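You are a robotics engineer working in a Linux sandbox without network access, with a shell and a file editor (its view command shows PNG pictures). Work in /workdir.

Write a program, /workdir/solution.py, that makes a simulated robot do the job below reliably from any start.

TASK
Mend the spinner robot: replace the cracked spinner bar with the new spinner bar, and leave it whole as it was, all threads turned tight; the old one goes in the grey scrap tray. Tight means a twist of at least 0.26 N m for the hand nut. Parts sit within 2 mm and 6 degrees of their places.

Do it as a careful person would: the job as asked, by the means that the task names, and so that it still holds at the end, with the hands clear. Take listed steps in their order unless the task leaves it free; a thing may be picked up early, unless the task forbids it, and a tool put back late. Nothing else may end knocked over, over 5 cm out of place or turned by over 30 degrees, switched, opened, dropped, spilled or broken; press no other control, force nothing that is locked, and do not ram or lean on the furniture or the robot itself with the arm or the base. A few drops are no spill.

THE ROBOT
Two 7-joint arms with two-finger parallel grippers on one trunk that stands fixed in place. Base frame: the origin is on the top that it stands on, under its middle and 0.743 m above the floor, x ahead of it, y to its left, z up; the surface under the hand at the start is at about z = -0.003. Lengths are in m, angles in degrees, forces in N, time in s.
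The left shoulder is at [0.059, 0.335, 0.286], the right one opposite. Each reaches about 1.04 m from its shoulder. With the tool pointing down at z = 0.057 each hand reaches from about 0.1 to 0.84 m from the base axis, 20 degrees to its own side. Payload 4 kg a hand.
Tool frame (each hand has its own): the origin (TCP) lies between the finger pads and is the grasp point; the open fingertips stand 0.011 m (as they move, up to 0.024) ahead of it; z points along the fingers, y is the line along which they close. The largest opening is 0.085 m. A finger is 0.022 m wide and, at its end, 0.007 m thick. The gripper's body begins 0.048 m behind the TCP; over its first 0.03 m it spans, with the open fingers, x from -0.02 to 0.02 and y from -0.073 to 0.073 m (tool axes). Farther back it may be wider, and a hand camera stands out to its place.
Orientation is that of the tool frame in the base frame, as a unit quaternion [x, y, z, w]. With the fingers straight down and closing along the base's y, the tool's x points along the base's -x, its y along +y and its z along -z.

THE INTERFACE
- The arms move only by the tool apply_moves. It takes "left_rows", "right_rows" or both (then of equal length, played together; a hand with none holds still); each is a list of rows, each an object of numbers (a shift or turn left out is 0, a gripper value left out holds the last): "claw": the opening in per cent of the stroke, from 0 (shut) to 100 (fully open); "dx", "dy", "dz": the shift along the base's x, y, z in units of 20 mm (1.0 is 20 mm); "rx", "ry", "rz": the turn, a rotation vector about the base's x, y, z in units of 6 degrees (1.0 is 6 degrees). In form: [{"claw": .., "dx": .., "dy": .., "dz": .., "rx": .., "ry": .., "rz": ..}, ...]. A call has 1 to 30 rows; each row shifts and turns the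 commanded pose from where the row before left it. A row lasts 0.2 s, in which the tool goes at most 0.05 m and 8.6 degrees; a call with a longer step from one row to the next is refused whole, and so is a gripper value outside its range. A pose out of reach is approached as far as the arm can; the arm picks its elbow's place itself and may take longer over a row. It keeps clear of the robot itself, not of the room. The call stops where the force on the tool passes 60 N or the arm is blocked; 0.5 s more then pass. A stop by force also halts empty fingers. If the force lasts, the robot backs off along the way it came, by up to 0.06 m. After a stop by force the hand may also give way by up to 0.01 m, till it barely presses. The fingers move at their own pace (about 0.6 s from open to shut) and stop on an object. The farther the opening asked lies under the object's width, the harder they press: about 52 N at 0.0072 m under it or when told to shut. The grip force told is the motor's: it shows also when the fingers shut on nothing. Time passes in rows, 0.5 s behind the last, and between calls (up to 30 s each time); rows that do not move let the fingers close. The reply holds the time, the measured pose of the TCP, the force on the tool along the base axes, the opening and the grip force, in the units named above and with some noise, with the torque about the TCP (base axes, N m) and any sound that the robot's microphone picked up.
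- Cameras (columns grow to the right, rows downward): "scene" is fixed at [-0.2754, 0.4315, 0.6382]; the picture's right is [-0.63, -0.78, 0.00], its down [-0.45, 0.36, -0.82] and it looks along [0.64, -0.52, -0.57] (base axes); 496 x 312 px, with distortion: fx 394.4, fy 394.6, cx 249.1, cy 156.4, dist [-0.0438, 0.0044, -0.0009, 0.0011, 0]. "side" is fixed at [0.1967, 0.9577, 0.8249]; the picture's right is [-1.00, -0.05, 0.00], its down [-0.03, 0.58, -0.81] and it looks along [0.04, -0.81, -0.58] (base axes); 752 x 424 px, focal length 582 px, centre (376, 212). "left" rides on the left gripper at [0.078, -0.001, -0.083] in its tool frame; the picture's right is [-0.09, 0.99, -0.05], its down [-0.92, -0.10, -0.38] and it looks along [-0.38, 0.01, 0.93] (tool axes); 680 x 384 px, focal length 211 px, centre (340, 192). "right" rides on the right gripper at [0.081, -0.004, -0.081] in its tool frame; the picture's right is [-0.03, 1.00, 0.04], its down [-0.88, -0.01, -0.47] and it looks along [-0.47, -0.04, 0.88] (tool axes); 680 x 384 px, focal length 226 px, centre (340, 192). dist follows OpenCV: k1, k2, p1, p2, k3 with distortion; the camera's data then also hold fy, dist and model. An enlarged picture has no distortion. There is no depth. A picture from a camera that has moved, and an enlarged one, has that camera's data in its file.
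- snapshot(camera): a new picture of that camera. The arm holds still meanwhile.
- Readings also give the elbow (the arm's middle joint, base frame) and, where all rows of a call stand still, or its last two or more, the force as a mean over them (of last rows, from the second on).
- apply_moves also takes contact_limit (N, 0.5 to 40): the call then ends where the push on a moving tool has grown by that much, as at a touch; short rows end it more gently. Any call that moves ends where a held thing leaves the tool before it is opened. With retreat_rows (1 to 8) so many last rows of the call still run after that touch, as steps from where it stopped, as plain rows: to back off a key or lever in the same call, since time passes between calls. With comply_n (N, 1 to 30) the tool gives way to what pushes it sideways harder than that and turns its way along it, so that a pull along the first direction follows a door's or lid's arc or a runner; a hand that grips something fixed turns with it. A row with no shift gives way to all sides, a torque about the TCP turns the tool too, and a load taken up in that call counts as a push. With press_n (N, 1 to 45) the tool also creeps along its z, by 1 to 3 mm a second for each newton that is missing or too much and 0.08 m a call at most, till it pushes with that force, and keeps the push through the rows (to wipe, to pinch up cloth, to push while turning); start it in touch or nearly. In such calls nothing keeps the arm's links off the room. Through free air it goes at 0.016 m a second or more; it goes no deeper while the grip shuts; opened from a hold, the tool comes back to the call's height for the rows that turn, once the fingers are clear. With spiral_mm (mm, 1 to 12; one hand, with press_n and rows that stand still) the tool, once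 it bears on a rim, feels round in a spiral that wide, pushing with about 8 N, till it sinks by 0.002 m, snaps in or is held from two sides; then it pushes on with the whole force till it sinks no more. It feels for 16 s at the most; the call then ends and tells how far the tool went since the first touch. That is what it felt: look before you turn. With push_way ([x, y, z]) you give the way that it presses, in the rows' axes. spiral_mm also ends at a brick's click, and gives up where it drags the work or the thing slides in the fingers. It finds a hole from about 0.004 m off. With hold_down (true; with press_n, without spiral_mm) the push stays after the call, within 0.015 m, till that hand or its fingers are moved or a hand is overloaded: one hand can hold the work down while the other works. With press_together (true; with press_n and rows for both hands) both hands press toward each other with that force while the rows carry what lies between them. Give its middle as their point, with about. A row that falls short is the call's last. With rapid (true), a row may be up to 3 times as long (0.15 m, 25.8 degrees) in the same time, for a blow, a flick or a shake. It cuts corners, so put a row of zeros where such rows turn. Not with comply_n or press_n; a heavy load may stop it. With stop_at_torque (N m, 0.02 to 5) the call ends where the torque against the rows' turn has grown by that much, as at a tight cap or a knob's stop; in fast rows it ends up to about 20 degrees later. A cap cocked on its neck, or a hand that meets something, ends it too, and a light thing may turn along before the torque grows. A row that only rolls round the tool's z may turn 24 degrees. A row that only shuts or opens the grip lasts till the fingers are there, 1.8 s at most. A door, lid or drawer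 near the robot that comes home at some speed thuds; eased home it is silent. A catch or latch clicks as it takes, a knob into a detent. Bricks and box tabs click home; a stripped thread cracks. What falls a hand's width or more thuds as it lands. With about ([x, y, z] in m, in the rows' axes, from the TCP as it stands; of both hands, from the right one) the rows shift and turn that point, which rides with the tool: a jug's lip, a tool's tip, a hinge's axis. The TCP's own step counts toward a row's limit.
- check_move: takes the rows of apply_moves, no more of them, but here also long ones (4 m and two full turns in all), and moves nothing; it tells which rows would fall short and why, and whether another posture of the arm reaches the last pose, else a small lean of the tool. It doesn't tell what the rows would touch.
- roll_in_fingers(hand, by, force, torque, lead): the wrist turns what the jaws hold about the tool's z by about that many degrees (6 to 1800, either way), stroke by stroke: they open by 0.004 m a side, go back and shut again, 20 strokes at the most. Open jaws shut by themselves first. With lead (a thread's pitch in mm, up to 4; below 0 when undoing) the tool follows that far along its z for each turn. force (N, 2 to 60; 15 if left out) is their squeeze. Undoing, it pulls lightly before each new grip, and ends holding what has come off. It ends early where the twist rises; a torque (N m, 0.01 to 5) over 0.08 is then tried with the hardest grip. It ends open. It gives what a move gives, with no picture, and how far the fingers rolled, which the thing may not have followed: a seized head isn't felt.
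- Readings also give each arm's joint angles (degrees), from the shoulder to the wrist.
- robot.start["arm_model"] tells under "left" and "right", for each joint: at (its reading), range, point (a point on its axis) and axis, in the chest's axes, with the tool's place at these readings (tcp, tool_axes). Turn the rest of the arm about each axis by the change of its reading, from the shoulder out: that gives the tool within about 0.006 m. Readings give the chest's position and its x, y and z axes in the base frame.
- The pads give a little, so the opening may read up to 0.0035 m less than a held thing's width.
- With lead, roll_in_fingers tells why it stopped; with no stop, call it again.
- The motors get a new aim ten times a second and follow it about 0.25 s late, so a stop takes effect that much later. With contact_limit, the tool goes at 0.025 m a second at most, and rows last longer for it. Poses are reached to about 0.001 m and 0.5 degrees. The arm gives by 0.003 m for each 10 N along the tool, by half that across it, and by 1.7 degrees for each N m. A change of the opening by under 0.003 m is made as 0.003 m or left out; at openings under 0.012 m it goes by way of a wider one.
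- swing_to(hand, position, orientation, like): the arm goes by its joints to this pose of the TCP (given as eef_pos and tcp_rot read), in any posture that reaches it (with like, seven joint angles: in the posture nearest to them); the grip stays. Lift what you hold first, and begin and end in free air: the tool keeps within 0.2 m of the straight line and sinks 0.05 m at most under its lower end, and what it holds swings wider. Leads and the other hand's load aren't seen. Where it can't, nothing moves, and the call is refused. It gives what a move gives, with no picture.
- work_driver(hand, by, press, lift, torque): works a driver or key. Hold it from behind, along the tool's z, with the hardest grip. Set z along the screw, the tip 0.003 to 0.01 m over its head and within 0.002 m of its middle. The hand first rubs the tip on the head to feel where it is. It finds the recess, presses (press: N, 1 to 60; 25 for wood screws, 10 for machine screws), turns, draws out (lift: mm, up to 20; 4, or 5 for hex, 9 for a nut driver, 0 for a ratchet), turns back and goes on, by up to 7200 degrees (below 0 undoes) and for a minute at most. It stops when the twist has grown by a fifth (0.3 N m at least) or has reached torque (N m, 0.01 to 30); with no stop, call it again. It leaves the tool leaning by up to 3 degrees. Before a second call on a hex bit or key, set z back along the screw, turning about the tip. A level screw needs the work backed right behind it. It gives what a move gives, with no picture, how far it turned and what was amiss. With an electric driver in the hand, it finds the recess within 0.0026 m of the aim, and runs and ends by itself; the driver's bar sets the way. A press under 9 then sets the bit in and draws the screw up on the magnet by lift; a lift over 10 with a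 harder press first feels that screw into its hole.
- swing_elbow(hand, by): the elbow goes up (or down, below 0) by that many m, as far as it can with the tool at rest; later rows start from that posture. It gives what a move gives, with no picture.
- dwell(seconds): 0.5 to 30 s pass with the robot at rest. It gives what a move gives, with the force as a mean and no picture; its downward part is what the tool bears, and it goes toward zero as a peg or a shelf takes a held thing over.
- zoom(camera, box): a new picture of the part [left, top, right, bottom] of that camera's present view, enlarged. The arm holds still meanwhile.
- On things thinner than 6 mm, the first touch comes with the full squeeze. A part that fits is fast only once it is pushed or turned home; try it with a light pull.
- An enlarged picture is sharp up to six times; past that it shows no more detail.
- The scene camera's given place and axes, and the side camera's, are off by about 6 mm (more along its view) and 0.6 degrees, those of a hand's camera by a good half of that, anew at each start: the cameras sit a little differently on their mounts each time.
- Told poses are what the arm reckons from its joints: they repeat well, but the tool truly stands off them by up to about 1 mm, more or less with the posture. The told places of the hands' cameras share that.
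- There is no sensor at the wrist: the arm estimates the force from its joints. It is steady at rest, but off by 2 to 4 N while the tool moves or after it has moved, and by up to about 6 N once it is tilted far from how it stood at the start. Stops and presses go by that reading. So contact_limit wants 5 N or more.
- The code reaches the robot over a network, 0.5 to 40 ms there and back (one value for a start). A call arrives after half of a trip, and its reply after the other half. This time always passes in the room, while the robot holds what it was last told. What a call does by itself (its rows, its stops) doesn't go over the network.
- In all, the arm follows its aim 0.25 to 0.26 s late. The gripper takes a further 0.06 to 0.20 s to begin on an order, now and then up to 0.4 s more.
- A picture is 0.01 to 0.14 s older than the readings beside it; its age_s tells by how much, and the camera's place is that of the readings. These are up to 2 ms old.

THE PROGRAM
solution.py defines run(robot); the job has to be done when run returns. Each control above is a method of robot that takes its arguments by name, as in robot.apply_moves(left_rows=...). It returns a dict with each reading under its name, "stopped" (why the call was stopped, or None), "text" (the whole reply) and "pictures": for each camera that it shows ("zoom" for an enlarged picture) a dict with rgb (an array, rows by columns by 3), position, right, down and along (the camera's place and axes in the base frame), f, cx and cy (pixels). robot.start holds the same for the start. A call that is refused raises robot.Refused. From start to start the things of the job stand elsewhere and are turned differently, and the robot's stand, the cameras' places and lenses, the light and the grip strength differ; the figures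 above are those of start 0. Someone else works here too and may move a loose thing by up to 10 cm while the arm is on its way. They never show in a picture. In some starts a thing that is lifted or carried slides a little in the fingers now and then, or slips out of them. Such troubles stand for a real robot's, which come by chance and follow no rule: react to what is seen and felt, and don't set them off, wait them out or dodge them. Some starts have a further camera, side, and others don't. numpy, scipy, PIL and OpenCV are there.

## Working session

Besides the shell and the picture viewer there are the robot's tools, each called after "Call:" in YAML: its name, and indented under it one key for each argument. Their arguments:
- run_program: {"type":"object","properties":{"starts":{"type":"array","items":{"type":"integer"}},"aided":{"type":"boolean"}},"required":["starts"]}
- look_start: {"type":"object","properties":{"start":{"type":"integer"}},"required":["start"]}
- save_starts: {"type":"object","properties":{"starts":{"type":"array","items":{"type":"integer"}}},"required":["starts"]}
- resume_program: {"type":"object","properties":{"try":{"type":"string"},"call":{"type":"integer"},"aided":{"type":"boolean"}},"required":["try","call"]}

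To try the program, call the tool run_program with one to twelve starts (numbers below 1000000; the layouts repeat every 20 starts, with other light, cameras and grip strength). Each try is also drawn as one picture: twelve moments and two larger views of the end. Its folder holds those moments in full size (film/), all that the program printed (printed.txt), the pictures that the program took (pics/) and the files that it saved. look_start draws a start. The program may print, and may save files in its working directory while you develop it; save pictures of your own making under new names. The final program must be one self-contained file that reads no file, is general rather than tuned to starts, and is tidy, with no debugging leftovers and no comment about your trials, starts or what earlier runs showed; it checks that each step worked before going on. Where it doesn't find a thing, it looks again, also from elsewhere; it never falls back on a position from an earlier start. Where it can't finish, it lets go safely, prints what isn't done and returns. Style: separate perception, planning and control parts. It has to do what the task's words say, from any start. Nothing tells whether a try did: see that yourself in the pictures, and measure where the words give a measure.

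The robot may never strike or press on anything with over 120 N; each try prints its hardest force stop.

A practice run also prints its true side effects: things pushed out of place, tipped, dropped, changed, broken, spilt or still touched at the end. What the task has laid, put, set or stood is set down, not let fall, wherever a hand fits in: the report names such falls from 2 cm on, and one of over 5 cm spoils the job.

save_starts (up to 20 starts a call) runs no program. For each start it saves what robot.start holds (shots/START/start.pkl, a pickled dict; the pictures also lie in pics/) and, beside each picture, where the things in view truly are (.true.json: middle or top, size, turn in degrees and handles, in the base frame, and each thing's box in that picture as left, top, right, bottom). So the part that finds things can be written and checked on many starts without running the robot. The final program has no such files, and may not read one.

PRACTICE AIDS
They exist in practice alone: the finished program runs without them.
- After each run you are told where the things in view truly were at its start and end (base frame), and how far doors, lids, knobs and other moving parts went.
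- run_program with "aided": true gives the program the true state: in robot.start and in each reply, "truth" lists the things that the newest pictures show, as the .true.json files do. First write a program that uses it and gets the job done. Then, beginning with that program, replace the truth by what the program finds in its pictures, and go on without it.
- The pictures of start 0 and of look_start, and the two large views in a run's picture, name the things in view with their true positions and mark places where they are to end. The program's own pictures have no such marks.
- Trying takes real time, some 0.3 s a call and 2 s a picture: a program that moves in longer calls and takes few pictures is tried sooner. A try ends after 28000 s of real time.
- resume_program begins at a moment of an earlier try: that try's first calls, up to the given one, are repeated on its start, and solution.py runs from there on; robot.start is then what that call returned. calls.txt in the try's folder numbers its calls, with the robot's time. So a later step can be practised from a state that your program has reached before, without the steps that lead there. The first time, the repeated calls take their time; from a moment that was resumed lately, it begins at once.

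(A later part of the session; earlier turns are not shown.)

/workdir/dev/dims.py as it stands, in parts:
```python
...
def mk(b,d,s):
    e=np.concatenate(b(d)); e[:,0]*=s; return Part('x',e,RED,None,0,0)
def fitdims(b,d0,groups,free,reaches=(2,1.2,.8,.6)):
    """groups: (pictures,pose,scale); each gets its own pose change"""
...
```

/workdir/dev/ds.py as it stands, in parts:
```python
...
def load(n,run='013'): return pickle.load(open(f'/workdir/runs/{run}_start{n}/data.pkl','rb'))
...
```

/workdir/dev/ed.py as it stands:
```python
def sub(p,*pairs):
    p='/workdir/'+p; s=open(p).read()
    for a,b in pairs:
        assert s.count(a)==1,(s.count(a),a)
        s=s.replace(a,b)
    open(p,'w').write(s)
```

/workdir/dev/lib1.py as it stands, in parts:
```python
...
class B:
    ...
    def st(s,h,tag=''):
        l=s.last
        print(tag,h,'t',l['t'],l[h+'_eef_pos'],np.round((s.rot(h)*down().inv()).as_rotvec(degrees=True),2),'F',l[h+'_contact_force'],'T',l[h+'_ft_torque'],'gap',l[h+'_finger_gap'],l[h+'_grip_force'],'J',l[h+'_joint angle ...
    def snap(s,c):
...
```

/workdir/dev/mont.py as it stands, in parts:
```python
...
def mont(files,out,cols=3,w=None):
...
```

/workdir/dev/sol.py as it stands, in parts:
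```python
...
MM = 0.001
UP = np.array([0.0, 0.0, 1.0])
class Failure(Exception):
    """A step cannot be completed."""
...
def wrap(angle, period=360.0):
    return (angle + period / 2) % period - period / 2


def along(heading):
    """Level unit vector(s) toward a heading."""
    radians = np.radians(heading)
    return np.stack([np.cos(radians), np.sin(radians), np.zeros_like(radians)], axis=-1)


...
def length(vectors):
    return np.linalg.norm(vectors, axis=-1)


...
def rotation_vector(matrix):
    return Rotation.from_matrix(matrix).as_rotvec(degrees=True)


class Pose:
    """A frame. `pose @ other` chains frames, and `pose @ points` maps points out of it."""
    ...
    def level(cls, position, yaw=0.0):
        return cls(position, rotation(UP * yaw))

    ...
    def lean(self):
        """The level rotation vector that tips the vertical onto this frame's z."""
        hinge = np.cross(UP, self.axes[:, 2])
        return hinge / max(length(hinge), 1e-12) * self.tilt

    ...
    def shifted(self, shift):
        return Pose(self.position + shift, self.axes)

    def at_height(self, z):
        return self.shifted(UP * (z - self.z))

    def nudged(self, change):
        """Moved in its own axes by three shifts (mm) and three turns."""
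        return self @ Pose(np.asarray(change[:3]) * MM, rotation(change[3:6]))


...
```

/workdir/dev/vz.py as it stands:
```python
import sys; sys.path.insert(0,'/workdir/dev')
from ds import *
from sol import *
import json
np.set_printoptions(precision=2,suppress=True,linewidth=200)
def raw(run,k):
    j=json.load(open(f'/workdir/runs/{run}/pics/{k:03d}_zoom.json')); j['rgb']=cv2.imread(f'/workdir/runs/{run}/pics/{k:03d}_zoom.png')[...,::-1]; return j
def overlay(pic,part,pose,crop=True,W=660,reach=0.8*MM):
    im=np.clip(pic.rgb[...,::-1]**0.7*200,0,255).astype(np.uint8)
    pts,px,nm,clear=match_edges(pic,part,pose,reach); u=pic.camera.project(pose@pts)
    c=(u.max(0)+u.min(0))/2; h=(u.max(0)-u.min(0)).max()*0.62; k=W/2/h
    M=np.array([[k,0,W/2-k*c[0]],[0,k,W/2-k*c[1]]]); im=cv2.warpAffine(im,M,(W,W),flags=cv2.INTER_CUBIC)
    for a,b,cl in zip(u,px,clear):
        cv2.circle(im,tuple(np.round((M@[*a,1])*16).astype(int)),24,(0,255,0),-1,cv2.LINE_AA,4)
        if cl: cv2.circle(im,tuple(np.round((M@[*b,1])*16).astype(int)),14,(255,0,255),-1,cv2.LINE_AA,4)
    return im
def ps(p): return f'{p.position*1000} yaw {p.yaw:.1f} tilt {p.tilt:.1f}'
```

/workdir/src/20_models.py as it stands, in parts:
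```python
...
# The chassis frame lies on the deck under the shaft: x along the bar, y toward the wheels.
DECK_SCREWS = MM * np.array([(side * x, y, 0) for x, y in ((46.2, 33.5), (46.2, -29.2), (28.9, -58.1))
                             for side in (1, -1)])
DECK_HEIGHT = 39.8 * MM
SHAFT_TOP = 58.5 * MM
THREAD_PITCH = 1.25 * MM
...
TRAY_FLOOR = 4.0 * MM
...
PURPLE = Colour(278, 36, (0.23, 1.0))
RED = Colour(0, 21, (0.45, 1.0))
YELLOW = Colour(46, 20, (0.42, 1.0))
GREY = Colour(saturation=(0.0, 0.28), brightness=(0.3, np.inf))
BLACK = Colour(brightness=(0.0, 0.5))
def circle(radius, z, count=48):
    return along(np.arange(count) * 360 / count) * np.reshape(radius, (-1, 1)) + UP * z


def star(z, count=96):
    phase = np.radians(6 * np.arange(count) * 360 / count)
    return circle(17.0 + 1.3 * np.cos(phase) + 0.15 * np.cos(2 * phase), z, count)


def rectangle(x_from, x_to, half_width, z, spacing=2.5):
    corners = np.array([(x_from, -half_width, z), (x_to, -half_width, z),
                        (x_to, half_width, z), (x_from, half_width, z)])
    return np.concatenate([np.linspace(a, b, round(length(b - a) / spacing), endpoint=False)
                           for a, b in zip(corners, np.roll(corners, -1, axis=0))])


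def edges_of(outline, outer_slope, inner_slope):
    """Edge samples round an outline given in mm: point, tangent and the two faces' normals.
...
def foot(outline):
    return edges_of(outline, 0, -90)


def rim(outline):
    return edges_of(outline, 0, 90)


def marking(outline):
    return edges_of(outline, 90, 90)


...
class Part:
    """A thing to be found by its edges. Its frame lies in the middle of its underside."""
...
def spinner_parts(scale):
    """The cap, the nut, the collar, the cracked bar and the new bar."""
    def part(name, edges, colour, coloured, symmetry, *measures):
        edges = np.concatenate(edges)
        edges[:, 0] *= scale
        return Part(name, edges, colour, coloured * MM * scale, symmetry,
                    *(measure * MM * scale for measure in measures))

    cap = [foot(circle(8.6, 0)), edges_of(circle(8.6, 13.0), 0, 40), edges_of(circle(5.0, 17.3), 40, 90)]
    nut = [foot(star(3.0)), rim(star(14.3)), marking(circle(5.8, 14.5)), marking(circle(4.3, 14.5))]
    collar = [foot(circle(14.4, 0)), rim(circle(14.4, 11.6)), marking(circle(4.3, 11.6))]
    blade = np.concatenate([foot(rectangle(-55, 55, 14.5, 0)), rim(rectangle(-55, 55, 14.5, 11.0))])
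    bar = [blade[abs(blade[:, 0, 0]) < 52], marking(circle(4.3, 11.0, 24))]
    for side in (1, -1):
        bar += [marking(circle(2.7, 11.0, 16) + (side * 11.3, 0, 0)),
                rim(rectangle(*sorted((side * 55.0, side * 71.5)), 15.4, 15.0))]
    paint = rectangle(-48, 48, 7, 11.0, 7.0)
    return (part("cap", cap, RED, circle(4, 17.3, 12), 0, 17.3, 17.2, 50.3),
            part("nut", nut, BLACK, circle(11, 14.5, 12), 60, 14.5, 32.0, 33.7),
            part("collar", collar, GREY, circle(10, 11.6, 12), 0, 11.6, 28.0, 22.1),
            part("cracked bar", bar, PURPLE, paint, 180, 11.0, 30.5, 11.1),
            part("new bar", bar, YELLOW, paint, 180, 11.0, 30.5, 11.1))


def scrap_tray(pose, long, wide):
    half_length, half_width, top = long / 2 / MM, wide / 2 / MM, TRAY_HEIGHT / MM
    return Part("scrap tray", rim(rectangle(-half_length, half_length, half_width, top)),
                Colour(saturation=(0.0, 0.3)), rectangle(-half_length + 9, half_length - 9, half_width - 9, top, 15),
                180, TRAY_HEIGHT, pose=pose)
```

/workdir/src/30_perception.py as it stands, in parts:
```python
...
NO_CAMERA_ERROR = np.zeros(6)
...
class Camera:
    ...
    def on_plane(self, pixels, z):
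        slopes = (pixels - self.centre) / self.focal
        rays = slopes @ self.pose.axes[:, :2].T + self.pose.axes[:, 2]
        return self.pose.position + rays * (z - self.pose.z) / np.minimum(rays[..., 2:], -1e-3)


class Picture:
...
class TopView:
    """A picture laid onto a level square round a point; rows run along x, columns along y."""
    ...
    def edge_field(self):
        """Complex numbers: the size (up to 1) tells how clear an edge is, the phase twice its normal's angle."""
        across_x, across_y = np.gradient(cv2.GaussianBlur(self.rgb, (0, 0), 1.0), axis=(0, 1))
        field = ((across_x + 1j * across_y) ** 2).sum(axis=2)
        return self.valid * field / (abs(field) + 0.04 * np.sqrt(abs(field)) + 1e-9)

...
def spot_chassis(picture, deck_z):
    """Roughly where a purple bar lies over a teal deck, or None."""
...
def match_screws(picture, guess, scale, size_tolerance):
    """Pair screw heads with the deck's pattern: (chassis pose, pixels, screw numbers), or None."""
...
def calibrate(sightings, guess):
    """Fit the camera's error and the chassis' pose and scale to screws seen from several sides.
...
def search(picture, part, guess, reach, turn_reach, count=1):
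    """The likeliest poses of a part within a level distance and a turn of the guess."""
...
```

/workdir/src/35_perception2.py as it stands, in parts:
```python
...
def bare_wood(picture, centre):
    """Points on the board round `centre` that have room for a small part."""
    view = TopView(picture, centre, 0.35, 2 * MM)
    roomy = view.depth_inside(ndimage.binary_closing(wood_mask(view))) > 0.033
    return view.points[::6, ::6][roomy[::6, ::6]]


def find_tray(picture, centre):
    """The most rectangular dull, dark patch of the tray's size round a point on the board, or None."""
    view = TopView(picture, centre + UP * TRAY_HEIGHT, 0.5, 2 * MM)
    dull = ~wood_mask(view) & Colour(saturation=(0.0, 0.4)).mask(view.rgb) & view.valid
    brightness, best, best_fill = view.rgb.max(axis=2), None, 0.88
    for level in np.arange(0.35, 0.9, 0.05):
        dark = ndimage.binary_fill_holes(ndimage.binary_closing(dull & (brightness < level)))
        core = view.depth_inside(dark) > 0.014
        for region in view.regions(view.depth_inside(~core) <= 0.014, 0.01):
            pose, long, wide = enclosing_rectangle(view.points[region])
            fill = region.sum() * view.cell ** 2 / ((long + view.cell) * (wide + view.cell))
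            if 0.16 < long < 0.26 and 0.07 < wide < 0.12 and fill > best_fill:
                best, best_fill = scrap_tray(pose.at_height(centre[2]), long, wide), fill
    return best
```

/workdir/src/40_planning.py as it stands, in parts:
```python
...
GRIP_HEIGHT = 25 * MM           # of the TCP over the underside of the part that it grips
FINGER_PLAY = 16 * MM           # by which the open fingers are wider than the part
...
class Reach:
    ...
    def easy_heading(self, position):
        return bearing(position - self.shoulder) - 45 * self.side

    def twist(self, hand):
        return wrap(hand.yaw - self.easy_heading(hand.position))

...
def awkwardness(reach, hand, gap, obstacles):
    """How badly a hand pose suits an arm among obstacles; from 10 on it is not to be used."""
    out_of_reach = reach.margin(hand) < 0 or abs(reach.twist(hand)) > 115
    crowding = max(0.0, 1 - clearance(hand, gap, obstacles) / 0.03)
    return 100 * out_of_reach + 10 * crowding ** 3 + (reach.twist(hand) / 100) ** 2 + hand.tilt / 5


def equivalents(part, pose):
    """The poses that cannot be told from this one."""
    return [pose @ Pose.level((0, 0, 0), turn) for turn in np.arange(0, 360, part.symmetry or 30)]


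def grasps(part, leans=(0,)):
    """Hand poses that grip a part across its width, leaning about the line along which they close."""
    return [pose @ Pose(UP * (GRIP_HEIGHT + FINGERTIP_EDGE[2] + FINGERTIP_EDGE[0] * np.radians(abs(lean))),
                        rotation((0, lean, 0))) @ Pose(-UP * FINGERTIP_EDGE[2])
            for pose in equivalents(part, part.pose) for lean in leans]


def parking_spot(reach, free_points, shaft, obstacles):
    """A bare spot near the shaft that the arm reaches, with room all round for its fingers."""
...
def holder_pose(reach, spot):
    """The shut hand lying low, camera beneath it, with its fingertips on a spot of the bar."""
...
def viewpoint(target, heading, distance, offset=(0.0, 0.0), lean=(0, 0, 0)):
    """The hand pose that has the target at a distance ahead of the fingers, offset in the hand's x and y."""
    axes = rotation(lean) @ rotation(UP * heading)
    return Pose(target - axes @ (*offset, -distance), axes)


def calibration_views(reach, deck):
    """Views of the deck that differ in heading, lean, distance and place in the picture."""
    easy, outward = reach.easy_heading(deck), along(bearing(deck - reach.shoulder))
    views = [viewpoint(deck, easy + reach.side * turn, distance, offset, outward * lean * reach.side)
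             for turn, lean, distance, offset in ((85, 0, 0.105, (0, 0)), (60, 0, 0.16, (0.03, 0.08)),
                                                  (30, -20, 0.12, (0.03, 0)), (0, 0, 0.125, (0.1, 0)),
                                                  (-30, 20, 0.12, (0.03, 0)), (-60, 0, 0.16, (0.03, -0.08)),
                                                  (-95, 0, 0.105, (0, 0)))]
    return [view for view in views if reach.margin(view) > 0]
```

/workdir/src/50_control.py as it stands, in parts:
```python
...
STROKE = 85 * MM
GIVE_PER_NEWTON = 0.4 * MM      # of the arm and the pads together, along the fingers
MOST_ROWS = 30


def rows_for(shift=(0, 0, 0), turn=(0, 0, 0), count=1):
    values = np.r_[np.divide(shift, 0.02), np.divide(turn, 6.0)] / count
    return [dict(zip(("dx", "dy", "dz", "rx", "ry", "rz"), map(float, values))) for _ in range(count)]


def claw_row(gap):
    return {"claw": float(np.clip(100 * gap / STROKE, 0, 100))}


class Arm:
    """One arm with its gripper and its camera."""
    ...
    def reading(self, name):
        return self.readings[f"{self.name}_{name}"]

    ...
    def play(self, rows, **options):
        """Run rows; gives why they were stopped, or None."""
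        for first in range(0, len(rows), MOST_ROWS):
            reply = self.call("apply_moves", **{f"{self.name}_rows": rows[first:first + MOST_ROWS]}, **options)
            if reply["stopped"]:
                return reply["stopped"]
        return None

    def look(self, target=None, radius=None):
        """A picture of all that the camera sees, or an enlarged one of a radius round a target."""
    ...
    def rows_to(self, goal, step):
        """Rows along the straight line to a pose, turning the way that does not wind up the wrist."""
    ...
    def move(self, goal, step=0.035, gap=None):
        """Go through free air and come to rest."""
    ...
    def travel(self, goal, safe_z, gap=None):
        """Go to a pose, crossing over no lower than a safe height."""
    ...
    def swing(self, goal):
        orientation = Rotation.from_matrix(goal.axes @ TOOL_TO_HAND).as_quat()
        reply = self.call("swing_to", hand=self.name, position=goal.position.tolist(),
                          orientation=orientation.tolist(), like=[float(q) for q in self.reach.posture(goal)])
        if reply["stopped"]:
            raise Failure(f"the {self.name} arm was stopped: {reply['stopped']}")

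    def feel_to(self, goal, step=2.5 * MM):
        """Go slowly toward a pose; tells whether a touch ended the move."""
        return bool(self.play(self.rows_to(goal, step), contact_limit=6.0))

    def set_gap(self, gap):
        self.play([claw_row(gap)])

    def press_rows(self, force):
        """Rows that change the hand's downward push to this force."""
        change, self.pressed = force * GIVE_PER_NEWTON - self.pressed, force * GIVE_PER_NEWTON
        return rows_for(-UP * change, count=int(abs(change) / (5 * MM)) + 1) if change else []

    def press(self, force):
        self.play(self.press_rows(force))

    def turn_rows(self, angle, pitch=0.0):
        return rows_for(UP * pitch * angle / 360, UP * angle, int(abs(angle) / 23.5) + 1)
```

View /workdir/dev/a.png

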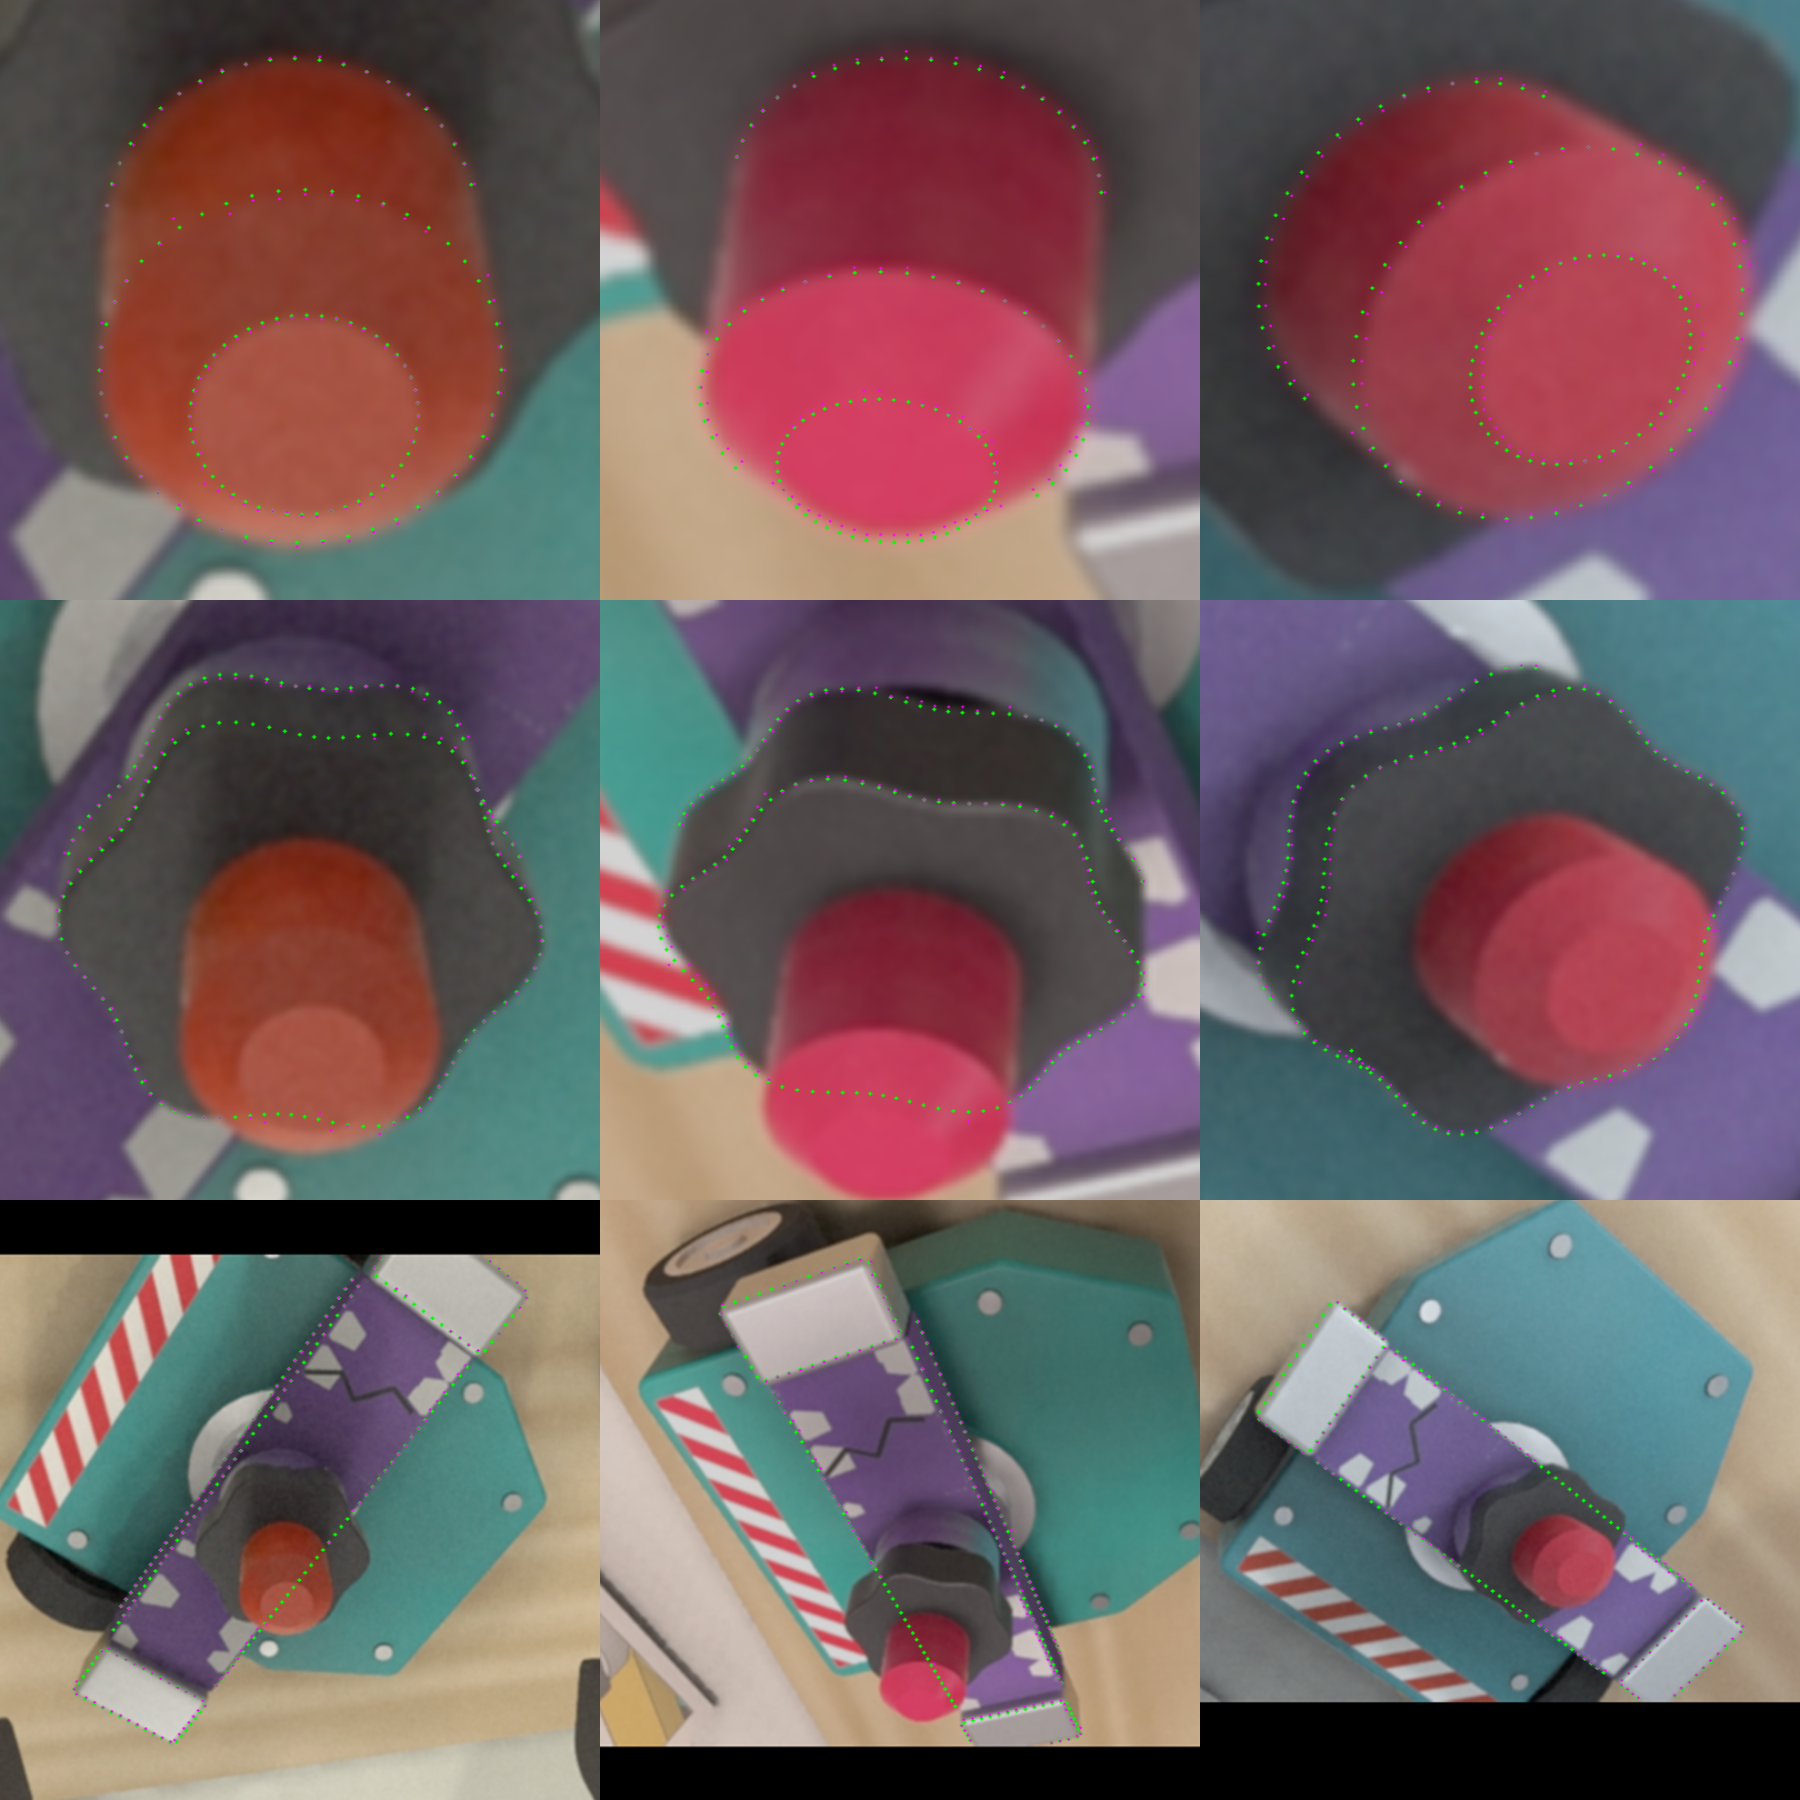

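```bash
cd /workdir && cat > dev/t11.py <<'E'
from dims import *
C=pickle.load(open('dev/cal15.pkl','rb')); ds,e,p,yaw,s=C[2,'left']
P=lambda k:Picture(raw('007_start2',k),e)
ch=match_screws(P(127),Pose.level(p,yaw),s,0.03)[0]; print(ps(ch)); ims=[]
cap,nut,collar,old,new=spinner_parts(s)
def loose(k,part):
    pic=P(k); z=ch.z-0.0402*s; c=pic.camera.on_plane(np.array([340.,192]),z+0.007); return pic,search(pic,part,Pose.level(c-UP*0.007),0.015,90)[0]
pic,q=loose(121,nut); d,c=fitdims(b_nut,[16.83,1.22,0,4,5.8,4.3,14.2],[([pic],q,s)],np.array([2,2,.01,.01,.01,5])); ims.append(overlay(pic,mk(b_nut,d,s),q.nudged(c[0])))
pic,q=loose(142,collar); d,c=fitdims(b_collar,[14.5,11.6,4.3],[([pic],q,s),([P(125)],ch.shifted(UP*.022*s),s)],np.array([2,2,.01,.01,.01,5])); ims.append(overlay(pic,mk(b_collar,d,s),q.nudged(c[0])))
q=ch.shifted(UP*.011*s); d,c=fitdims(b_bar,[15.33,-0.49,55.19,71.18,15.22,13.96,4.3,2.7,11.3],[([P(147)],q,s)],np.array([2,2,.01,.01,.01,5])); ims.append(overlay(P(147),mk(b_bar,d,s),q.nudged(c[0]))); print(c)
mont(ims,'dev/a.png',3,600)
# shaft width
pic=P(180); ch=match_screws(P(178),ch,s,0.03)[0]
tip=Part('t',marking(circle(2.9,0,32)),GREY,circle(1,0,4),0,0)
d,c=fitdims(lambda d:[marking(circle(d[0],0,32))],[2.9],[([P(k) for k in(174,180,186)],ch.shifted(UP*.0585*s),s)],np.array([2,2,2,.01,.01,5])); print(c)
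E
python3 dev/t11.py
```

```text
[354.68  21.33  42.98] yaw -72.7 tilt 0.0
b_nut [16.75  1.25  0.04  2.61  5.76  4.13 13.98]
b_collar [14.49 11.49  4.34]
b_bar [15.41 -0.12 55.25 71.18 15.22 13.99  4.66  2.94 11.56]
[[-0.65 -0.25 -0.   -0.    0.    0.95]]
<lambda> [2.92]
[[ 0.04 -0.13  0.06 -0.    0.    0.  ]]
```

```bash
cd /workdir && python3 - <<'E'
import sys; sys.path.insert(0,'dev')
from ed import sub
s=open('src/20_models.py').read()
a=s.index("    cap = [foot(circle"); b=s.index("def scrap_tray")
s=s[:a]+'''    cap = [foot(circle(8.7, 0)), edges_of(circle(8.7, 13.5), 0, 45), edges_of(circle(4.85, 17.4), 45, 90)]
    nut = [foot(star(4.2)), rim(star(14.25)), marking(circle(5.8, 14.3)), marking(circle(4.13, 14.3))]
    collar = [foot(circle(14.5, 0)), rim(circle(14.5, 11.6)), marking(circle(4.35, 11.6))]
    blade = np.concatenate([foot(rectangle(-55, 55, 15.4, 0)), rim(rectangle(-55, 55, 15.4, 11.6))])
    bar = [blade[abs(blade[:, 0, 0]) < 52 * MM], marking(circle(4.65, 11.6, 24))]
    for side in (1, -1):
        bar += [marking(circle(2.9, 11.6, 16) + (side * 11.6, 0, 0)),
                rim(rectangle(*sorted((side * 55.2, side * 71.2)), 15.2, 14.5))]
    paint = rectangle(-48, 48, 7, 11.6, 7.0)
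    return (part("cap", cap, RED, circle(4, 17.4, 12), 0, 17.4, 17.4, 50.2),
            part("nut", nut, BLACK, circle(11, 14.5, 12), 60, 14.5, 32.0, 33.6),
            part("collar", collar, GREY, circle(10, 11.6, 12), 0, 11.6, 28.0, 22.0),
            part("cracked bar", bar, PURPLE, paint, 180, 11.6, 31.0, 10.4),
            part("new bar", bar, YELLOW, paint, 180, 11.6, 31.0, 10.4))


'''+s[b:]
open('src/20_models.py','w').write(s)
sub('src/20_models.py',("((46.2, 33.5), (46.2, -29.2), (28.9, -58.1))","((46.2, 33.75), (46.2, -28.95), (28.9, -57.85))"),("39.8 * MM","40.2 * MM"),
("""    phase = np.radians(6 * np.arange(count) * 360 / count)
    return circle(17.0 + 1.3 * np.cos(phase) + 0.15 * np.cos(2 * phase), z, count)""","""    return circle(16.8 + 1.23 * np.cos(6 * np.arange(count) * 2 * np.pi / count), z, count)"""))
sub('src/40_planning.py',("((85, 0, 0.105, (0, 0))","((85, 0, 0.11, (0.01, 0))"),("(0.1, 0)","(0.08, 0)"),("(-95, 0, 0.105, (0, 0))","(-95, 0, 0.11, (0.01, 0))"))
sub('src/35_perception2.py',('def find_tray(','''def is_bare(picture, spot):
    """Whether nothing lies on the board round a spot."""
    view = TopView(picture, spot, 0.028, 0.5 * MM)
    return np.mean(abs(view.edge_field[length(view.points - spot) < 0.028]) > 0.4) < 0.01


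def find_tray('''))
sub('src/50_control.py',('''    def feel_to(self, goal, step=2.5 * MM):
        """Go slowly toward a pose; tells whether a touch ended the move."""
        return bool(self.play(self.rows_to(goal, step), contact_limit=6.0))
''','''    def feel_to(self, goal, step=2.5 * MM):
        """Go slowly toward a pose; tells whether something is in the way. A touch counts when it is felt twice."""
        touched_at = None
        while self.play(self.rows_to(goal, step), contact_limit=TOUCH):
            if touched_at is not None and length(self.hand.position - touched_at) < 1 * MM:
                return True
            touched_at, step = self.hand.position, min(step, 1.5 * MM)
        return False
'''),("MOST_ROWS = 30\n","TOUCH = 6.0\nMOST_ROWS = 30\n"))
E
cat > src/60_job.py <<'E'

# ======================================================================================
# The job
# ======================================================================================

# How far a part may be off its guessed pose, as in Pose.nudged.
LYING = np.array([4.0, 4.0, 6.0, 3.0, 6.0, 6.0])
HELD = np.array([4.0, 1.0, 2.0, 0.7, 5.0, 3.0])
ON_SHAFT = np.array([1.0, 1.0, 4.0, 1.0, 1.0, 6.0])
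ON_THREAD = np.array([0.01, 0.01, 4.0, 0.01, 0.01, 6.0])
LEAST_SUPPORT = 0.45

FIRM_PRESS, LIGHT_PRESS = 35.0, 10.0    # keep the chassis from turning with the nut
TIGHT_TWIST = 0.5                       # N m; the reading is coarse, so well over the 0.26 asked for


class Repair:
    def __init__(self, robot):
        readings = dict(robot.start)
        self.left, self.right = Arm(robot, "left", readings), Arm(robot, "right", readings)
        self.arm = self.left
        self.chassis, self.scale = None, 1.0
        self.parts, self.tray, self.free_points = (), None, None
        self.held, self.in_hand = None, None

    # ---- What is known ----------------------------------------------------------------

    @property
    def board(self):
        """The point of the board under the shaft."""
        return self.chassis @ (-UP * DECK_HEIGHT * self.scale)

    @property
    def safe_z(self):
        return self.chassis.z + 0.125

    def seat_of(self, part):
        return self.chassis @ Pose(UP * part.seat)

    def obstacles(self, but):
        body = np.concatenate([rectangle(-68, 68, 62, 5, 8) - (0, 8, 0), np.outer(np.arange(0, 60, 8), UP)])
        things = [thing for thing in (*self.parts, self.tray) if thing is not but]
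        return np.concatenate([self.chassis @ (body * MM), *(thing.pose @ thing.edges[::3, 0] for thing in things)])

    def easiest(self, part, hands):
        obstacles = self.obstacles(but=part)
        return min(hands, key=lambda hand: awkwardness(self.arm.reach, hand, part.width + FINGER_PLAY, obstacles))

    # ---- Getting about ----------------------------------------------------------------

    def go(self, goal, gap=None):
        """Take the working hand to a pose, with the other hand out of its way."""
        other = self.right if self.arm is self.left else self.left
        aside = goal.position[1] + other.reach.side * 0.3
        if other.reach.side * (aside - other.hand.position[1]) > 0.03:
            other.travel(Pose((0.36, aside, 0.32)), self.safe_z)
        self.arm.travel(goal, self.safe_z, gap)

    def overviews(self, centre):
        """Pictures of the bench from above a point, then from round about."""
        for shift in ((0, 0), (0, -0.12), (0, 0.12), (-0.08, 0)):
            self.go(Pose((min(centre[0], 0.37) + shift[0], centre[1] + shift[1], 0.32)))
            yield self.arm.look()

    # ---- Finding things ---------------------------------------------------------------

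    def survey(self):
        middle = (self.left.hand.position + self.right.hand.position) / 2
        self.right.swing(Pose((0.38, middle[1] - 0.33, 0.34)))
        self.left.swing(Pose((0.37, middle[1], 0.34)))
        self.chassis = Pose(middle).at_height(DECK_HEIGHT)
        for picture in self.overviews(middle):
            spot = spot_chassis(picture, self.chassis.z)
            if spot is not None and self.calibrate_camera(Pose(spot)):
                break
        else:
            raise Failure("the spinner robot is not to be found")
        self.parts = self.cap, self.nut, self.collar, self.old_bar, self.new_bar = spinner_parts(self.scale)
        for part in self.parts:
            part.pose = self.seat_of(part)
        for picture in self.overviews(self.board):
            self.tray, self.free_points = find_tray(picture, self.board), bare_wood(picture, self.board)
            bars = search(picture, self.new_bar, Pose(self.board), 0.4, 90)
            if self.tray and bars and len(self.free_points):
                self.new_bar.pose = bars[0]
                return
        raise Failure("the tray or the new bar is not to be found")

    def calibrate_camera(self, guess):
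        """Measure the chassis and the working arm's camera together; tells whether that worked."""
        pictures = []
        for view in calibration_views(self.arm.reach, guess.position):
            self.go(view) if not pictures else self.arm.move(view)
            pictures.append(self.arm.look(guess.position, 0.088))
        matches = [match for picture in pictures if (match := match_screws(picture, guess, 1.0, 0.16))]
        guess, _, numbers = max(matches, key=lambda match: len(match[2]), default=(None, None, ()))
        if len(numbers) < 5:
            return False
        sightings = [(picture.told_camera, *match[1:]) for picture in pictures
                     if (match := match_screws(picture, guess, 1.0, 0.16)) and len(match[2]) >= 3
                     and abs(wrap(match[0].yaw - guess.yaw)) < 5]
        error, chassis, scale, misfit = calibrate(sightings, guess)
        if len(sightings) < 5 or misfit > 0.8:
            return False
        self.arm.camera_error, self.chassis = error, chassis
        if not self.parts:
            self.scale = scale
        return True

    def sight_chassis(self, radius=0.088):
        """Renew the chassis' pose from where the hand is; tells whether it was seen."""
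        match = match_screws(self.arm.look(self.chassis.position, radius), self.chassis, self.scale, 0.025)
        if match is None:
            return False
        pose, _, numbers = match
        in_place = length(pose.position - self.chassis.position) < 8 * MM and abs(wrap(pose.yaw - self.chassis.yaw)) < 25
        if len(numbers) < (3 if in_place else 4):
            return False
        self.chassis = pose
        return True

    def go_over_chassis(self, hand, gap=None):
        """Go to a hand pose that is given in the chassis' frame, following the chassis if it has moved."""
        for _ in range(4):
            expected = self.chassis
            self.go(self.chassis @ hand, gap)
            if not self.sight_chassis():
                self.search_chassis()
            elif length(self.chassis.position - expected.position) < 5 * MM:
                return
        raise Failure("the spinner robot does not stay in sight")

    def search_chassis(self):
        for turn in (0, 70, -70):
            heading = self.arm.reach.easy_heading(self.chassis.position) + turn
            self.go(viewpoint(self.chassis.position, heading, 0.2, (0.06, 0)))
            if self.sight_chassis(0.16):
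                return
        raise Failure("the spinner robot is lost from sight")

    def measure(self, part, grasp, freedom, reach):
        """Renew a part's pose from two views on the way down to a grasp; tells whether it is there."""
        high = grasp.shifted(-0.06 * along(grasp.yaw)).at_height(self.safe_z)
        self.go(high)
        pictures = [self.arm.look(part.pose @ (UP * part.height), part.radius + reach)]
        guesses = search(pictures[0], part, part.pose, reach, 30)
        if not guesses:
            return False
        guess, support = fit(pictures, part, guesses[0], freedom)
        if support < LEAST_SUPPORT:
            return False
        self.arm.move(grasp.shifted(guess.position - part.pose.position).at_height(self.safe_z))
        self.arm.move(self.arm.hand.at_height(grasp.z + 0.06))
        pictures.append(self.arm.look(guess @ (UP * part.height), part.radius + 0.012))
        pose, support = fit(pictures, part, guess, freedom)
        if support >= LEAST_SUPPORT:
            part.pose = pose
        return support >= LEAST_SUPPORT

    def measure_held(self):
        part, hand = self.held, self.arm.hand
        if self.arm.gap < part.width - 6 * MM:
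            self.held = None
            raise Failure(f"the {part.name} slipped from the fingers")
        picture = self.arm.look(hand @ self.in_hand @ (UP * part.height / 2), 1.15 * part.radius + 0.01)
        fits = [fit([picture], part, guess, HELD) for guess in search(picture, part, hand @ self.in_hand, 0.012, 6, 2)]
        pose, support = max(fits, key=lambda result: result[1], default=(None, 0.0))
        if support < LEAST_SUPPORT:
            raise Failure(f"the {part.name} is not to be made out between the fingers")
        self.in_hand = hand.inverse @ pose

    # ---- Handling parts ---------------------------------------------------------------

    def reach_round(self, part, grasp):
        """Lower the open fingers round a part from above it."""
        self.arm.move(grasp @ Pose(UP * (part.height + 6 * MM)), 0.02, part.width + FINGER_PLAY)
        if self.arm.feel_to(grasp @ Pose(UP * 4 * MM), 4 * MM):
            raise Failure(f"the fingers meet something over the {part.name}")
        self.arm.move(grasp)

    def grip(self, part):
        self.arm.set_gap(0)
        if abs(self.arm.gap - part.width) > 3.5 * MM:
            raise Failure(f"the fingers did not close on the {part.name}")
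        self.held = part
        self.in_hand = min(equivalents(part, self.arm.hand.inverse @ part.pose), key=lambda pose: abs(pose.yaw))

    def release(self, play=FINGER_PLAY):
        part, self.held = self.held, None
        self.arm.play(self.arm.press_rows(0) + [claw_row(part.width + play)])
        part.pose = self.arm.hand @ self.in_hand
        self.arm.move(self.arm.hand @ Pose(UP * 0.04), 0.015)

    def grip_on_shaft(self, part, grasp=None):
        grasp = self.chassis.inverse @ (grasp or self.easiest(part, grasps(part)))
        place = self.chassis.inverse @ part.pose
        self.go_over_chassis(grasp.at_height(0.11))
        part.pose = self.chassis @ place
        self.reach_round(part, self.chassis @ grasp)
        self.grip(part)

    def draw_off_shaft(self):
        """Lift the held part clear of the shaft, and make sure that the chassis stayed behind."""
        start = self.arm.hand
        self.arm.move(start.at_height(self.chassis.z + SHAFT_TOP * self.scale + GRIP_HEIGHT + 0.012), 5 * MM)
        if not self.sight_chassis():
            self.arm.feel_to(start)
            raise Failure(f"the chassis comes along with the {self.held.name}")
        self.measure_held()

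    def hand_for(self, pose):
        """The easiest hand pose that brings the held part to a pose."""
        return self.easiest(self.held, [each @ self.in_hand.inverse for each in equivalents(self.held, pose)])

    def set_down(self, hand, play=FINGER_PLAY):
        self.arm.move(hand.shifted(UP * 0.02), 0.02)
        if not self.arm.feel_to(hand.shifted(-UP * 0.012)) or self.arm.hand.z > hand.z + 0.012:
            raise Failure(f"the {self.held.name} does not come to rest where it should")
        self.release(play)

    def park(self):
        """Stand the held part on a bare spot of the board."""
        while len(self.free_points):
            spot = parking_spot(self.arm.reach, self.free_points, self.board, self.obstacles(but=self.held))
            hand = self.hand_for(Pose(spot))
            self.go(hand.at_height(self.safe_z))
            if is_bare(self.arm.look(spot, 0.05), spot):
                return self.set_down(hand)
            self.free_points = self.free_points[length(self.free_points - spot) > 0.04]
        raise Failure("there is no room on the board")

    def choose_arm(self, part):
        """Take the arm that suits a loose part, and give its grasp."""
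        obstacles = self.obstacles(but=part)
        self.arm, grasp = min(
            product((self.left, self.right), grasps(part, (0, -6, 6, -12, 12, -18, 18))),
            key=lambda pair: awkwardness(pair[0].reach, pair[1], part.width + FINGER_PLAY, obstacles)
            + 1.5 * (pair[0] is self.right))
        if self.arm.camera_error is NO_CAMERA_ERROR and not self.calibrate_camera(self.chassis):
            raise Failure(f"the {self.arm.name} camera does not make out the spinner robot")
        return grasp

    def fetch(self, part):
        """Pick up a loose part."""
        if not self.measure(part, self.choose_arm(part), LYING, 0.02):
            raise Failure(f"the {part.name} is not to be found")
        present = self.arm.hand
        grasp = min(grasps(part, (0, -6, 6, -12, 12, -18, 18)), key=lambda g: length(rotation_vector(g.axes @ present.axes.T)))
        self.reach_round(part, grasp)
        self.grip(part)
        self.arm.move(grasp.shifted(UP * 0.02), 0.01)

    def put_on_shaft(self, rest_height):
        """Thread the held part over the shaft till it lies no higher over the deck than `rest_height`."""
        part, tip = self.held, SHAFT_TOP * self.scale
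        for attempt in range(4):
            seat = self.chassis.inverse @ self.hand_for(self.seat_of(part)) @ self.in_hand
            self.go_over_chassis(seat.at_height(tip + 0.02) @ self.in_hand.inverse)
            self.measure_held()
            for height in (tip + 0.01, tip + 0.003):
                self.arm.move(self.chassis @ seat.at_height(height) @ self.in_hand.inverse, 5 * MM)
            self.arm.feel_to(self.chassis @ seat.shifted(-UP * 0.008) @ self.in_hand.inverse)
            if (self.arm.hand @ self.in_hand).z < self.chassis.z + rest_height:
                return
        raise Failure(f"the {part.name} does not go over the shaft")

    def check_seated(self, part):
        part.pose = self.seat_of(part)
        grasp = min(grasps(part), key=lambda hand: abs(wrap(hand.yaw - self.arm.hand.yaw)))
        if not (self.measure(part, grasp, ON_SHAFT, 0.006) and self.sight_chassis()):
            raise Failure(f"the {part.name} is not to be seen on the shaft")
        off = self.seat_of(part).inverse @ part.pose
        if length(off.position) > 1.6 * MM or off.tilt > 4:
            raise Failure(f"the {part.name} is not in its seat")

    # ---- The nut ----------------------------------------------------------------------

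    def sight_nut(self, sense):
        """Look at the nut from over the flats where a stroke begins; gives its pose in the chassis' frame."""
        def first_grasp():
            return min(grasps(self.nut), key=lambda hand: abs(reach.twist(hand) + 90 * sense - 5 * reach.side))

        reach, nut = self.arm.reach, self.nut
        self.go_over_chassis((self.chassis.inverse @ first_grasp()).at_height(0.095))
        guess = Pose.level(self.chassis.position, nut.pose.yaw).at_height(nut.pose.z)
        picture = self.arm.look(guess @ (UP * nut.height), 0.03)
        for found in search(picture, nut, guess, 0.008, 30):
            top, eye = found @ (UP * nut.height), picture.camera.pose.position
            rise = (top - guess.position)[:2] @ (top - eye)[:2] / length((top - eye)[:2]) ** 2 * (eye[2] - top[2])
            pose, support = fit([picture], nut, Pose(guess.position + UP * rise, found.axes), ON_THREAD)
            if support >= LEAST_SUPPORT:
                nut.pose = pose
                self.reach_round(nut, first_grasp())
                return self.chassis.inverse @ pose
        raise Failure("the nut is not to be seen on the shaft")

    def stroke(self, angle, force):
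        """Turn the nut by an angle (above 0 undoes it), bearing down on it, and turn the open hand back."""
        arm = self.arm
        self.grip(self.nut)
        arm.play(arm.press_rows(force) + arm.turn_rows(angle, THREAD_PITCH))
        self.turn_back(angle)

    def turn_back(self, angle):
        arm, nut, self.held = self.arm, self.nut, None
        nut.pose = nut.pose @ Pose.level(UP * THREAD_PITCH * angle / 360, angle)
        arm.play(arm.press_rows(0) + [claw_row(nut.width + FINGER_PLAY)] + arm.turn_rows(-angle))
        if abs(sag := nut.pose.z + GRIP_HEIGHT - arm.hand.z) > 1 * MM:
            arm.play(rows_for(UP * sag))

    def undo_nut(self):
        first = self.sight_nut(+1)
        for force in (FIRM_PRESS, 1.4 * FIRM_PRESS):
            self.stroke(20, force)
            if abs(wrap(self.sight_nut(+1).yaw - first.yaw, 60)) > 8:
                break
        else:
            raise Failure("the nut does not come loose")
        for strokes in (4, 4, 4, 3, 2, 2, 2, 2, 2, 2):
            before = self.nut.pose.z
            for _ in range(strokes):
                self.stroke(180, LIGHT_PRESS)
            self.sight_nut(+1)
            if self.nut.pose.z - before < 0.45 * strokes * THREAD_PITCH / 2:
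                return
        raise Failure("the nut does not come off its thread")

    def run_nut_down(self):
        """Turn the nut down to within about a turn of its seat."""
        for _ in range(8):
            strokes = min(4, int((self.sight_nut(-1).z - self.nut.seat - 0.9 * MM) / (THREAD_PITCH / 2)))
            if strokes <= 0:
                return
            for _ in range(strokes):
                self.stroke(-180, LIGHT_PRESS)
        raise Failure("the nut does not run down its thread")

    def tighten_nut(self):
        arm, twists = self.arm, []
        for _ in range(5):
            self.grip(self.nut)
            arm.press(FIRM_PRESS)
            for _ in range(15):
                arm.play(arm.turn_rows(-12, THREAD_PITCH))
                twists.append(arm.reading("ft_torque")[2])
                if twists[-1] - np.median(twists) > TIGHT_TWIST:
                    return self.release()
            self.turn_back(-180)
        raise Failure("the nut does not tighten")

    # ---- The steps --------------------------------------------------------------------

    def remove_cap(self):
        """Pull the cap off while the other hand holds the light chassis down by its bar."""
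        holder, cap = self.right, self.cap
        rest = holder.hand
        spot = np.array([0.038, 0, self.collar.seat]) * (np.sign(self.chassis.axes[1, 0]) * holder.reach.side, 1, 1)
        hold = holder_pose(holder.reach, self.chassis @ spot)
        ready = hold.shifted(0.04 * along(hold.yaw) + 0.13 * UP)
        grasp = min(grasps(cap), key=lambda hand: along(hand.yaw) @ along(hold.yaw)
                    + 9 * (abs(self.arm.reach.twist(hand)) > 100))
        aside = grasp.shifted((0, -0.15 * holder.reach.side, 0)).at_height(self.safe_z + 0.03)
        self.arm.move(aside)
        holder.swing(ready)
        hold, grasp = self.chassis.inverse @ hold, self.chassis.inverse @ grasp
        holder.move(self.chassis @ hold.shifted(UP * 0.015), gap=0)
        holder.feel_to(self.chassis @ hold.shifted(-UP * 0.01))
        holder.press(LIGHT_PRESS)
        self.arm.move(self.chassis @ grasp.at_height(0.11))
        self.sight_chassis()
        cap.pose = self.seat_of(cap)
        self.reach_round(cap, self.chassis @ grasp)
        self.grip(cap)
        self.arm.move(self.arm.hand.shifted(UP * 0.022), 3 * MM)
        holder.press(0)
        holder.move(holder.hand.shifted(0.08 * along(holder.hand.yaw) + 0.03 * UP))
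        holder.move(holder.hand.shifted(0.13 * UP), gap=STROKE)
        holder.swing(rest)
        self.draw_off_shaft()
        self.park()

    def remove_nut(self):
        self.nut.pose = self.seat_of(self.nut)
        self.undo_nut()
        self.grip(self.nut)
        self.draw_off_shaft()
        self.park()

    def remove_collar(self):
        self.collar.pose = self.seat_of(self.collar)
        self.grip_on_shaft(self.collar)
        self.draw_off_shaft()
        self.park()

    def scrap_old_bar(self):
        self.old_bar.pose = self.seat_of(self.old_bar)
        self.grip_on_shaft(self.old_bar)
        self.draw_off_shaft()
        hand = self.hand_for(self.tray.pose.shifted(UP * TRAY_FLOOR))
        self.go(hand.at_height(self.safe_z))
        self.arm.look()
        self.arm.move(hand.shifted(UP * 0.06))
        self.arm.look()
        self.set_down(hand, 10 * MM)

    def fit_new_bar(self):
        self.fetch(self.new_bar)
        self.put_on_shaft(self.new_bar.seat + 2.5 * MM)
        self.release()
        self.check_seated(self.new_bar)

    def fit_collar(self):
        self.fetch(self.collar)
        self.put_on_shaft(self.collar.seat + 2.5 * MM)
        self.release()
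        self.check_seated(self.collar)

    def fit_nut(self):
        self.fetch(self.nut)
        self.put_on_shaft(SHAFT_TOP * self.scale - 7 * MM)
        self.release()
        self.run_nut_down()
        self.tighten_nut()
        self.check_seated(self.nut)

    def fit_cap(self):
        self.fetch(self.cap)
        self.put_on_shaft(SHAFT_TOP * self.scale - 2.5 * MM)
        self.arm.press(25)
        self.release()
        self.check_seated(self.cap)


def run(robot):
    job = Repair(robot)
    steps = [job.survey, job.remove_cap, job.remove_nut, job.remove_collar, job.scrap_old_bar,
             job.fit_new_bar, job.fit_collar, job.fit_nut, job.fit_cap]
    for step in steps:
        try:
            step()
        except (Failure, robot.Refused) as trouble:
            print("Not done:", step.__name__, trouble)
            break
    job.arm.move(job.arm.hand.at_height(0.25))
E
cat > dev/hook.py <<'E'


# ---------------------------------------------------------------- development hook
import pickle, sys, traceback
np.set_printoptions(precision=1, suppress=True, linewidth=200)
_LOG, _PICS, _FITS, _STATE = [], [], [], {'n': 0, 'job': None}
def _ps(p): return f'{p.position*1000} y{p.yaw:.1f} l{p.lean[:2]}'
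def _log(*a): _LOG.append(f"[{_STATE['n']} t{_STATE.get('t',0):.0f}] " + ' '.join(map(str, a)))
def _who():
    f = sys._getframe(2); out = []
    while f:
        if f.f_code.co_name[0] not in '_<' and f.f_code.co_name != 'run' and f.f_globals is globals(): out.append(f.f_code.co_name)
        f = f.f_back
    return '<'.join(out[:4])
_call = Arm.call
def _call2(self, control, **a):
    r = _call(self, control, **a); _STATE['n'] += 1; _STATE['t'] = r.get('t', _STATE.get('t', 0))
    if control in ('zoom', 'snapshot'):
        d = dict(list(r['pictures'].values())[0]); d['rgb'] = cv2.imencode('.png', d['rgb'])[1]; j = _STATE['job']
        _PICS.append(dict(d, n=_STATE['n'], arm=self.name, truth=r.get('truth'), hand=(self.hand.position, self.hand.axes), error=self.camera_error, who=_who(),
                          chassis=j.chassis and (j.chassis.position, j.chassis.axes), scale=j.scale))
    else:
        _log('   ', self.name[0], _who(), _ps(self.hand), 'F', self.reading('contact_force'), 'Tz', self.reading('ft_torque')[2], 'gap', self.gap, 'J', np.round(self.reading('joint angles')).astype(int), (r['stopped'] or '')[:150], r.get('heard') or '')
    return r
Arm.call = _call2
_fit = fit
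def fit(pictures, part, guess, freedom, **k):
    pose, sup = _fit(pictures, part, guess, freedom, **k)
    _FITS.append(dict(pics=[len(_PICS) - len(pictures) + i for i in range(len(pictures))], part=part.name, guess=(guess.position, guess.axes), pose=(pose.position, pose.axes), support=sup, who=_who(), freedom=freedom))
    _log('fit', _who(), part.name, _ps(pose), 'sup %.2f' % sup); return pose, sup
def _wrap(name):
    f = getattr(Repair, name)
    def _g(self, *a, **k):
        _STATE['job'] = self; before = self.in_hand
        try: r = f(self, *a, **k)
        except Exception as e: _log('EXC', name, repr(e)); raise
        if name == 'sight_chassis': _log('chassis', r, _ps(self.chassis))
        elif name == 'measure_held': _log('held', self.held.name, _ps(before), '->', _ps(self.in_hand))
        elif name == 'sight_nut': _log('nut', _ps(r))
        elif name == 'check_seated': _log('seated', a[0].name, _ps(self.seat_of(a[0]).inverse @ a[0].pose))
        elif name == 'put_on_shaft': _log('put', self.held.name, _ps(self.seat_of(self.held).inverse @ self.arm.hand @ self.in_hand))
        elif name == 'calibrate_camera': _log('cal', r, self.arm.camera_error, _ps(self.chassis), round(self.scale, 4))
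        else: _log('done', name)
        return r
    _g.__name__ = name; _g.__doc__ = f.__doc__; setattr(Repair, name, _g)
for _n in list(vars(Repair)):
    if _n in ('survey', 'sight_chassis', 'measure_held', 'sight_nut', 'check_seated', 'put_on_shaft', 'calibrate_camera', 'scrap_old_bar') or _n.startswith(('remove_', 'fit_')): _wrap(_n)
_run = run
def run(robot):
    try: _run(robot)
    finally:
        open('log.txt', 'w').write('\n'.join(_LOG) + '\n'); pickle.dump((_PICS, _FITS), open('data.pkl', 'wb'))
E
dev/build.sh dev/hook.py
```

```text
(no output)
```

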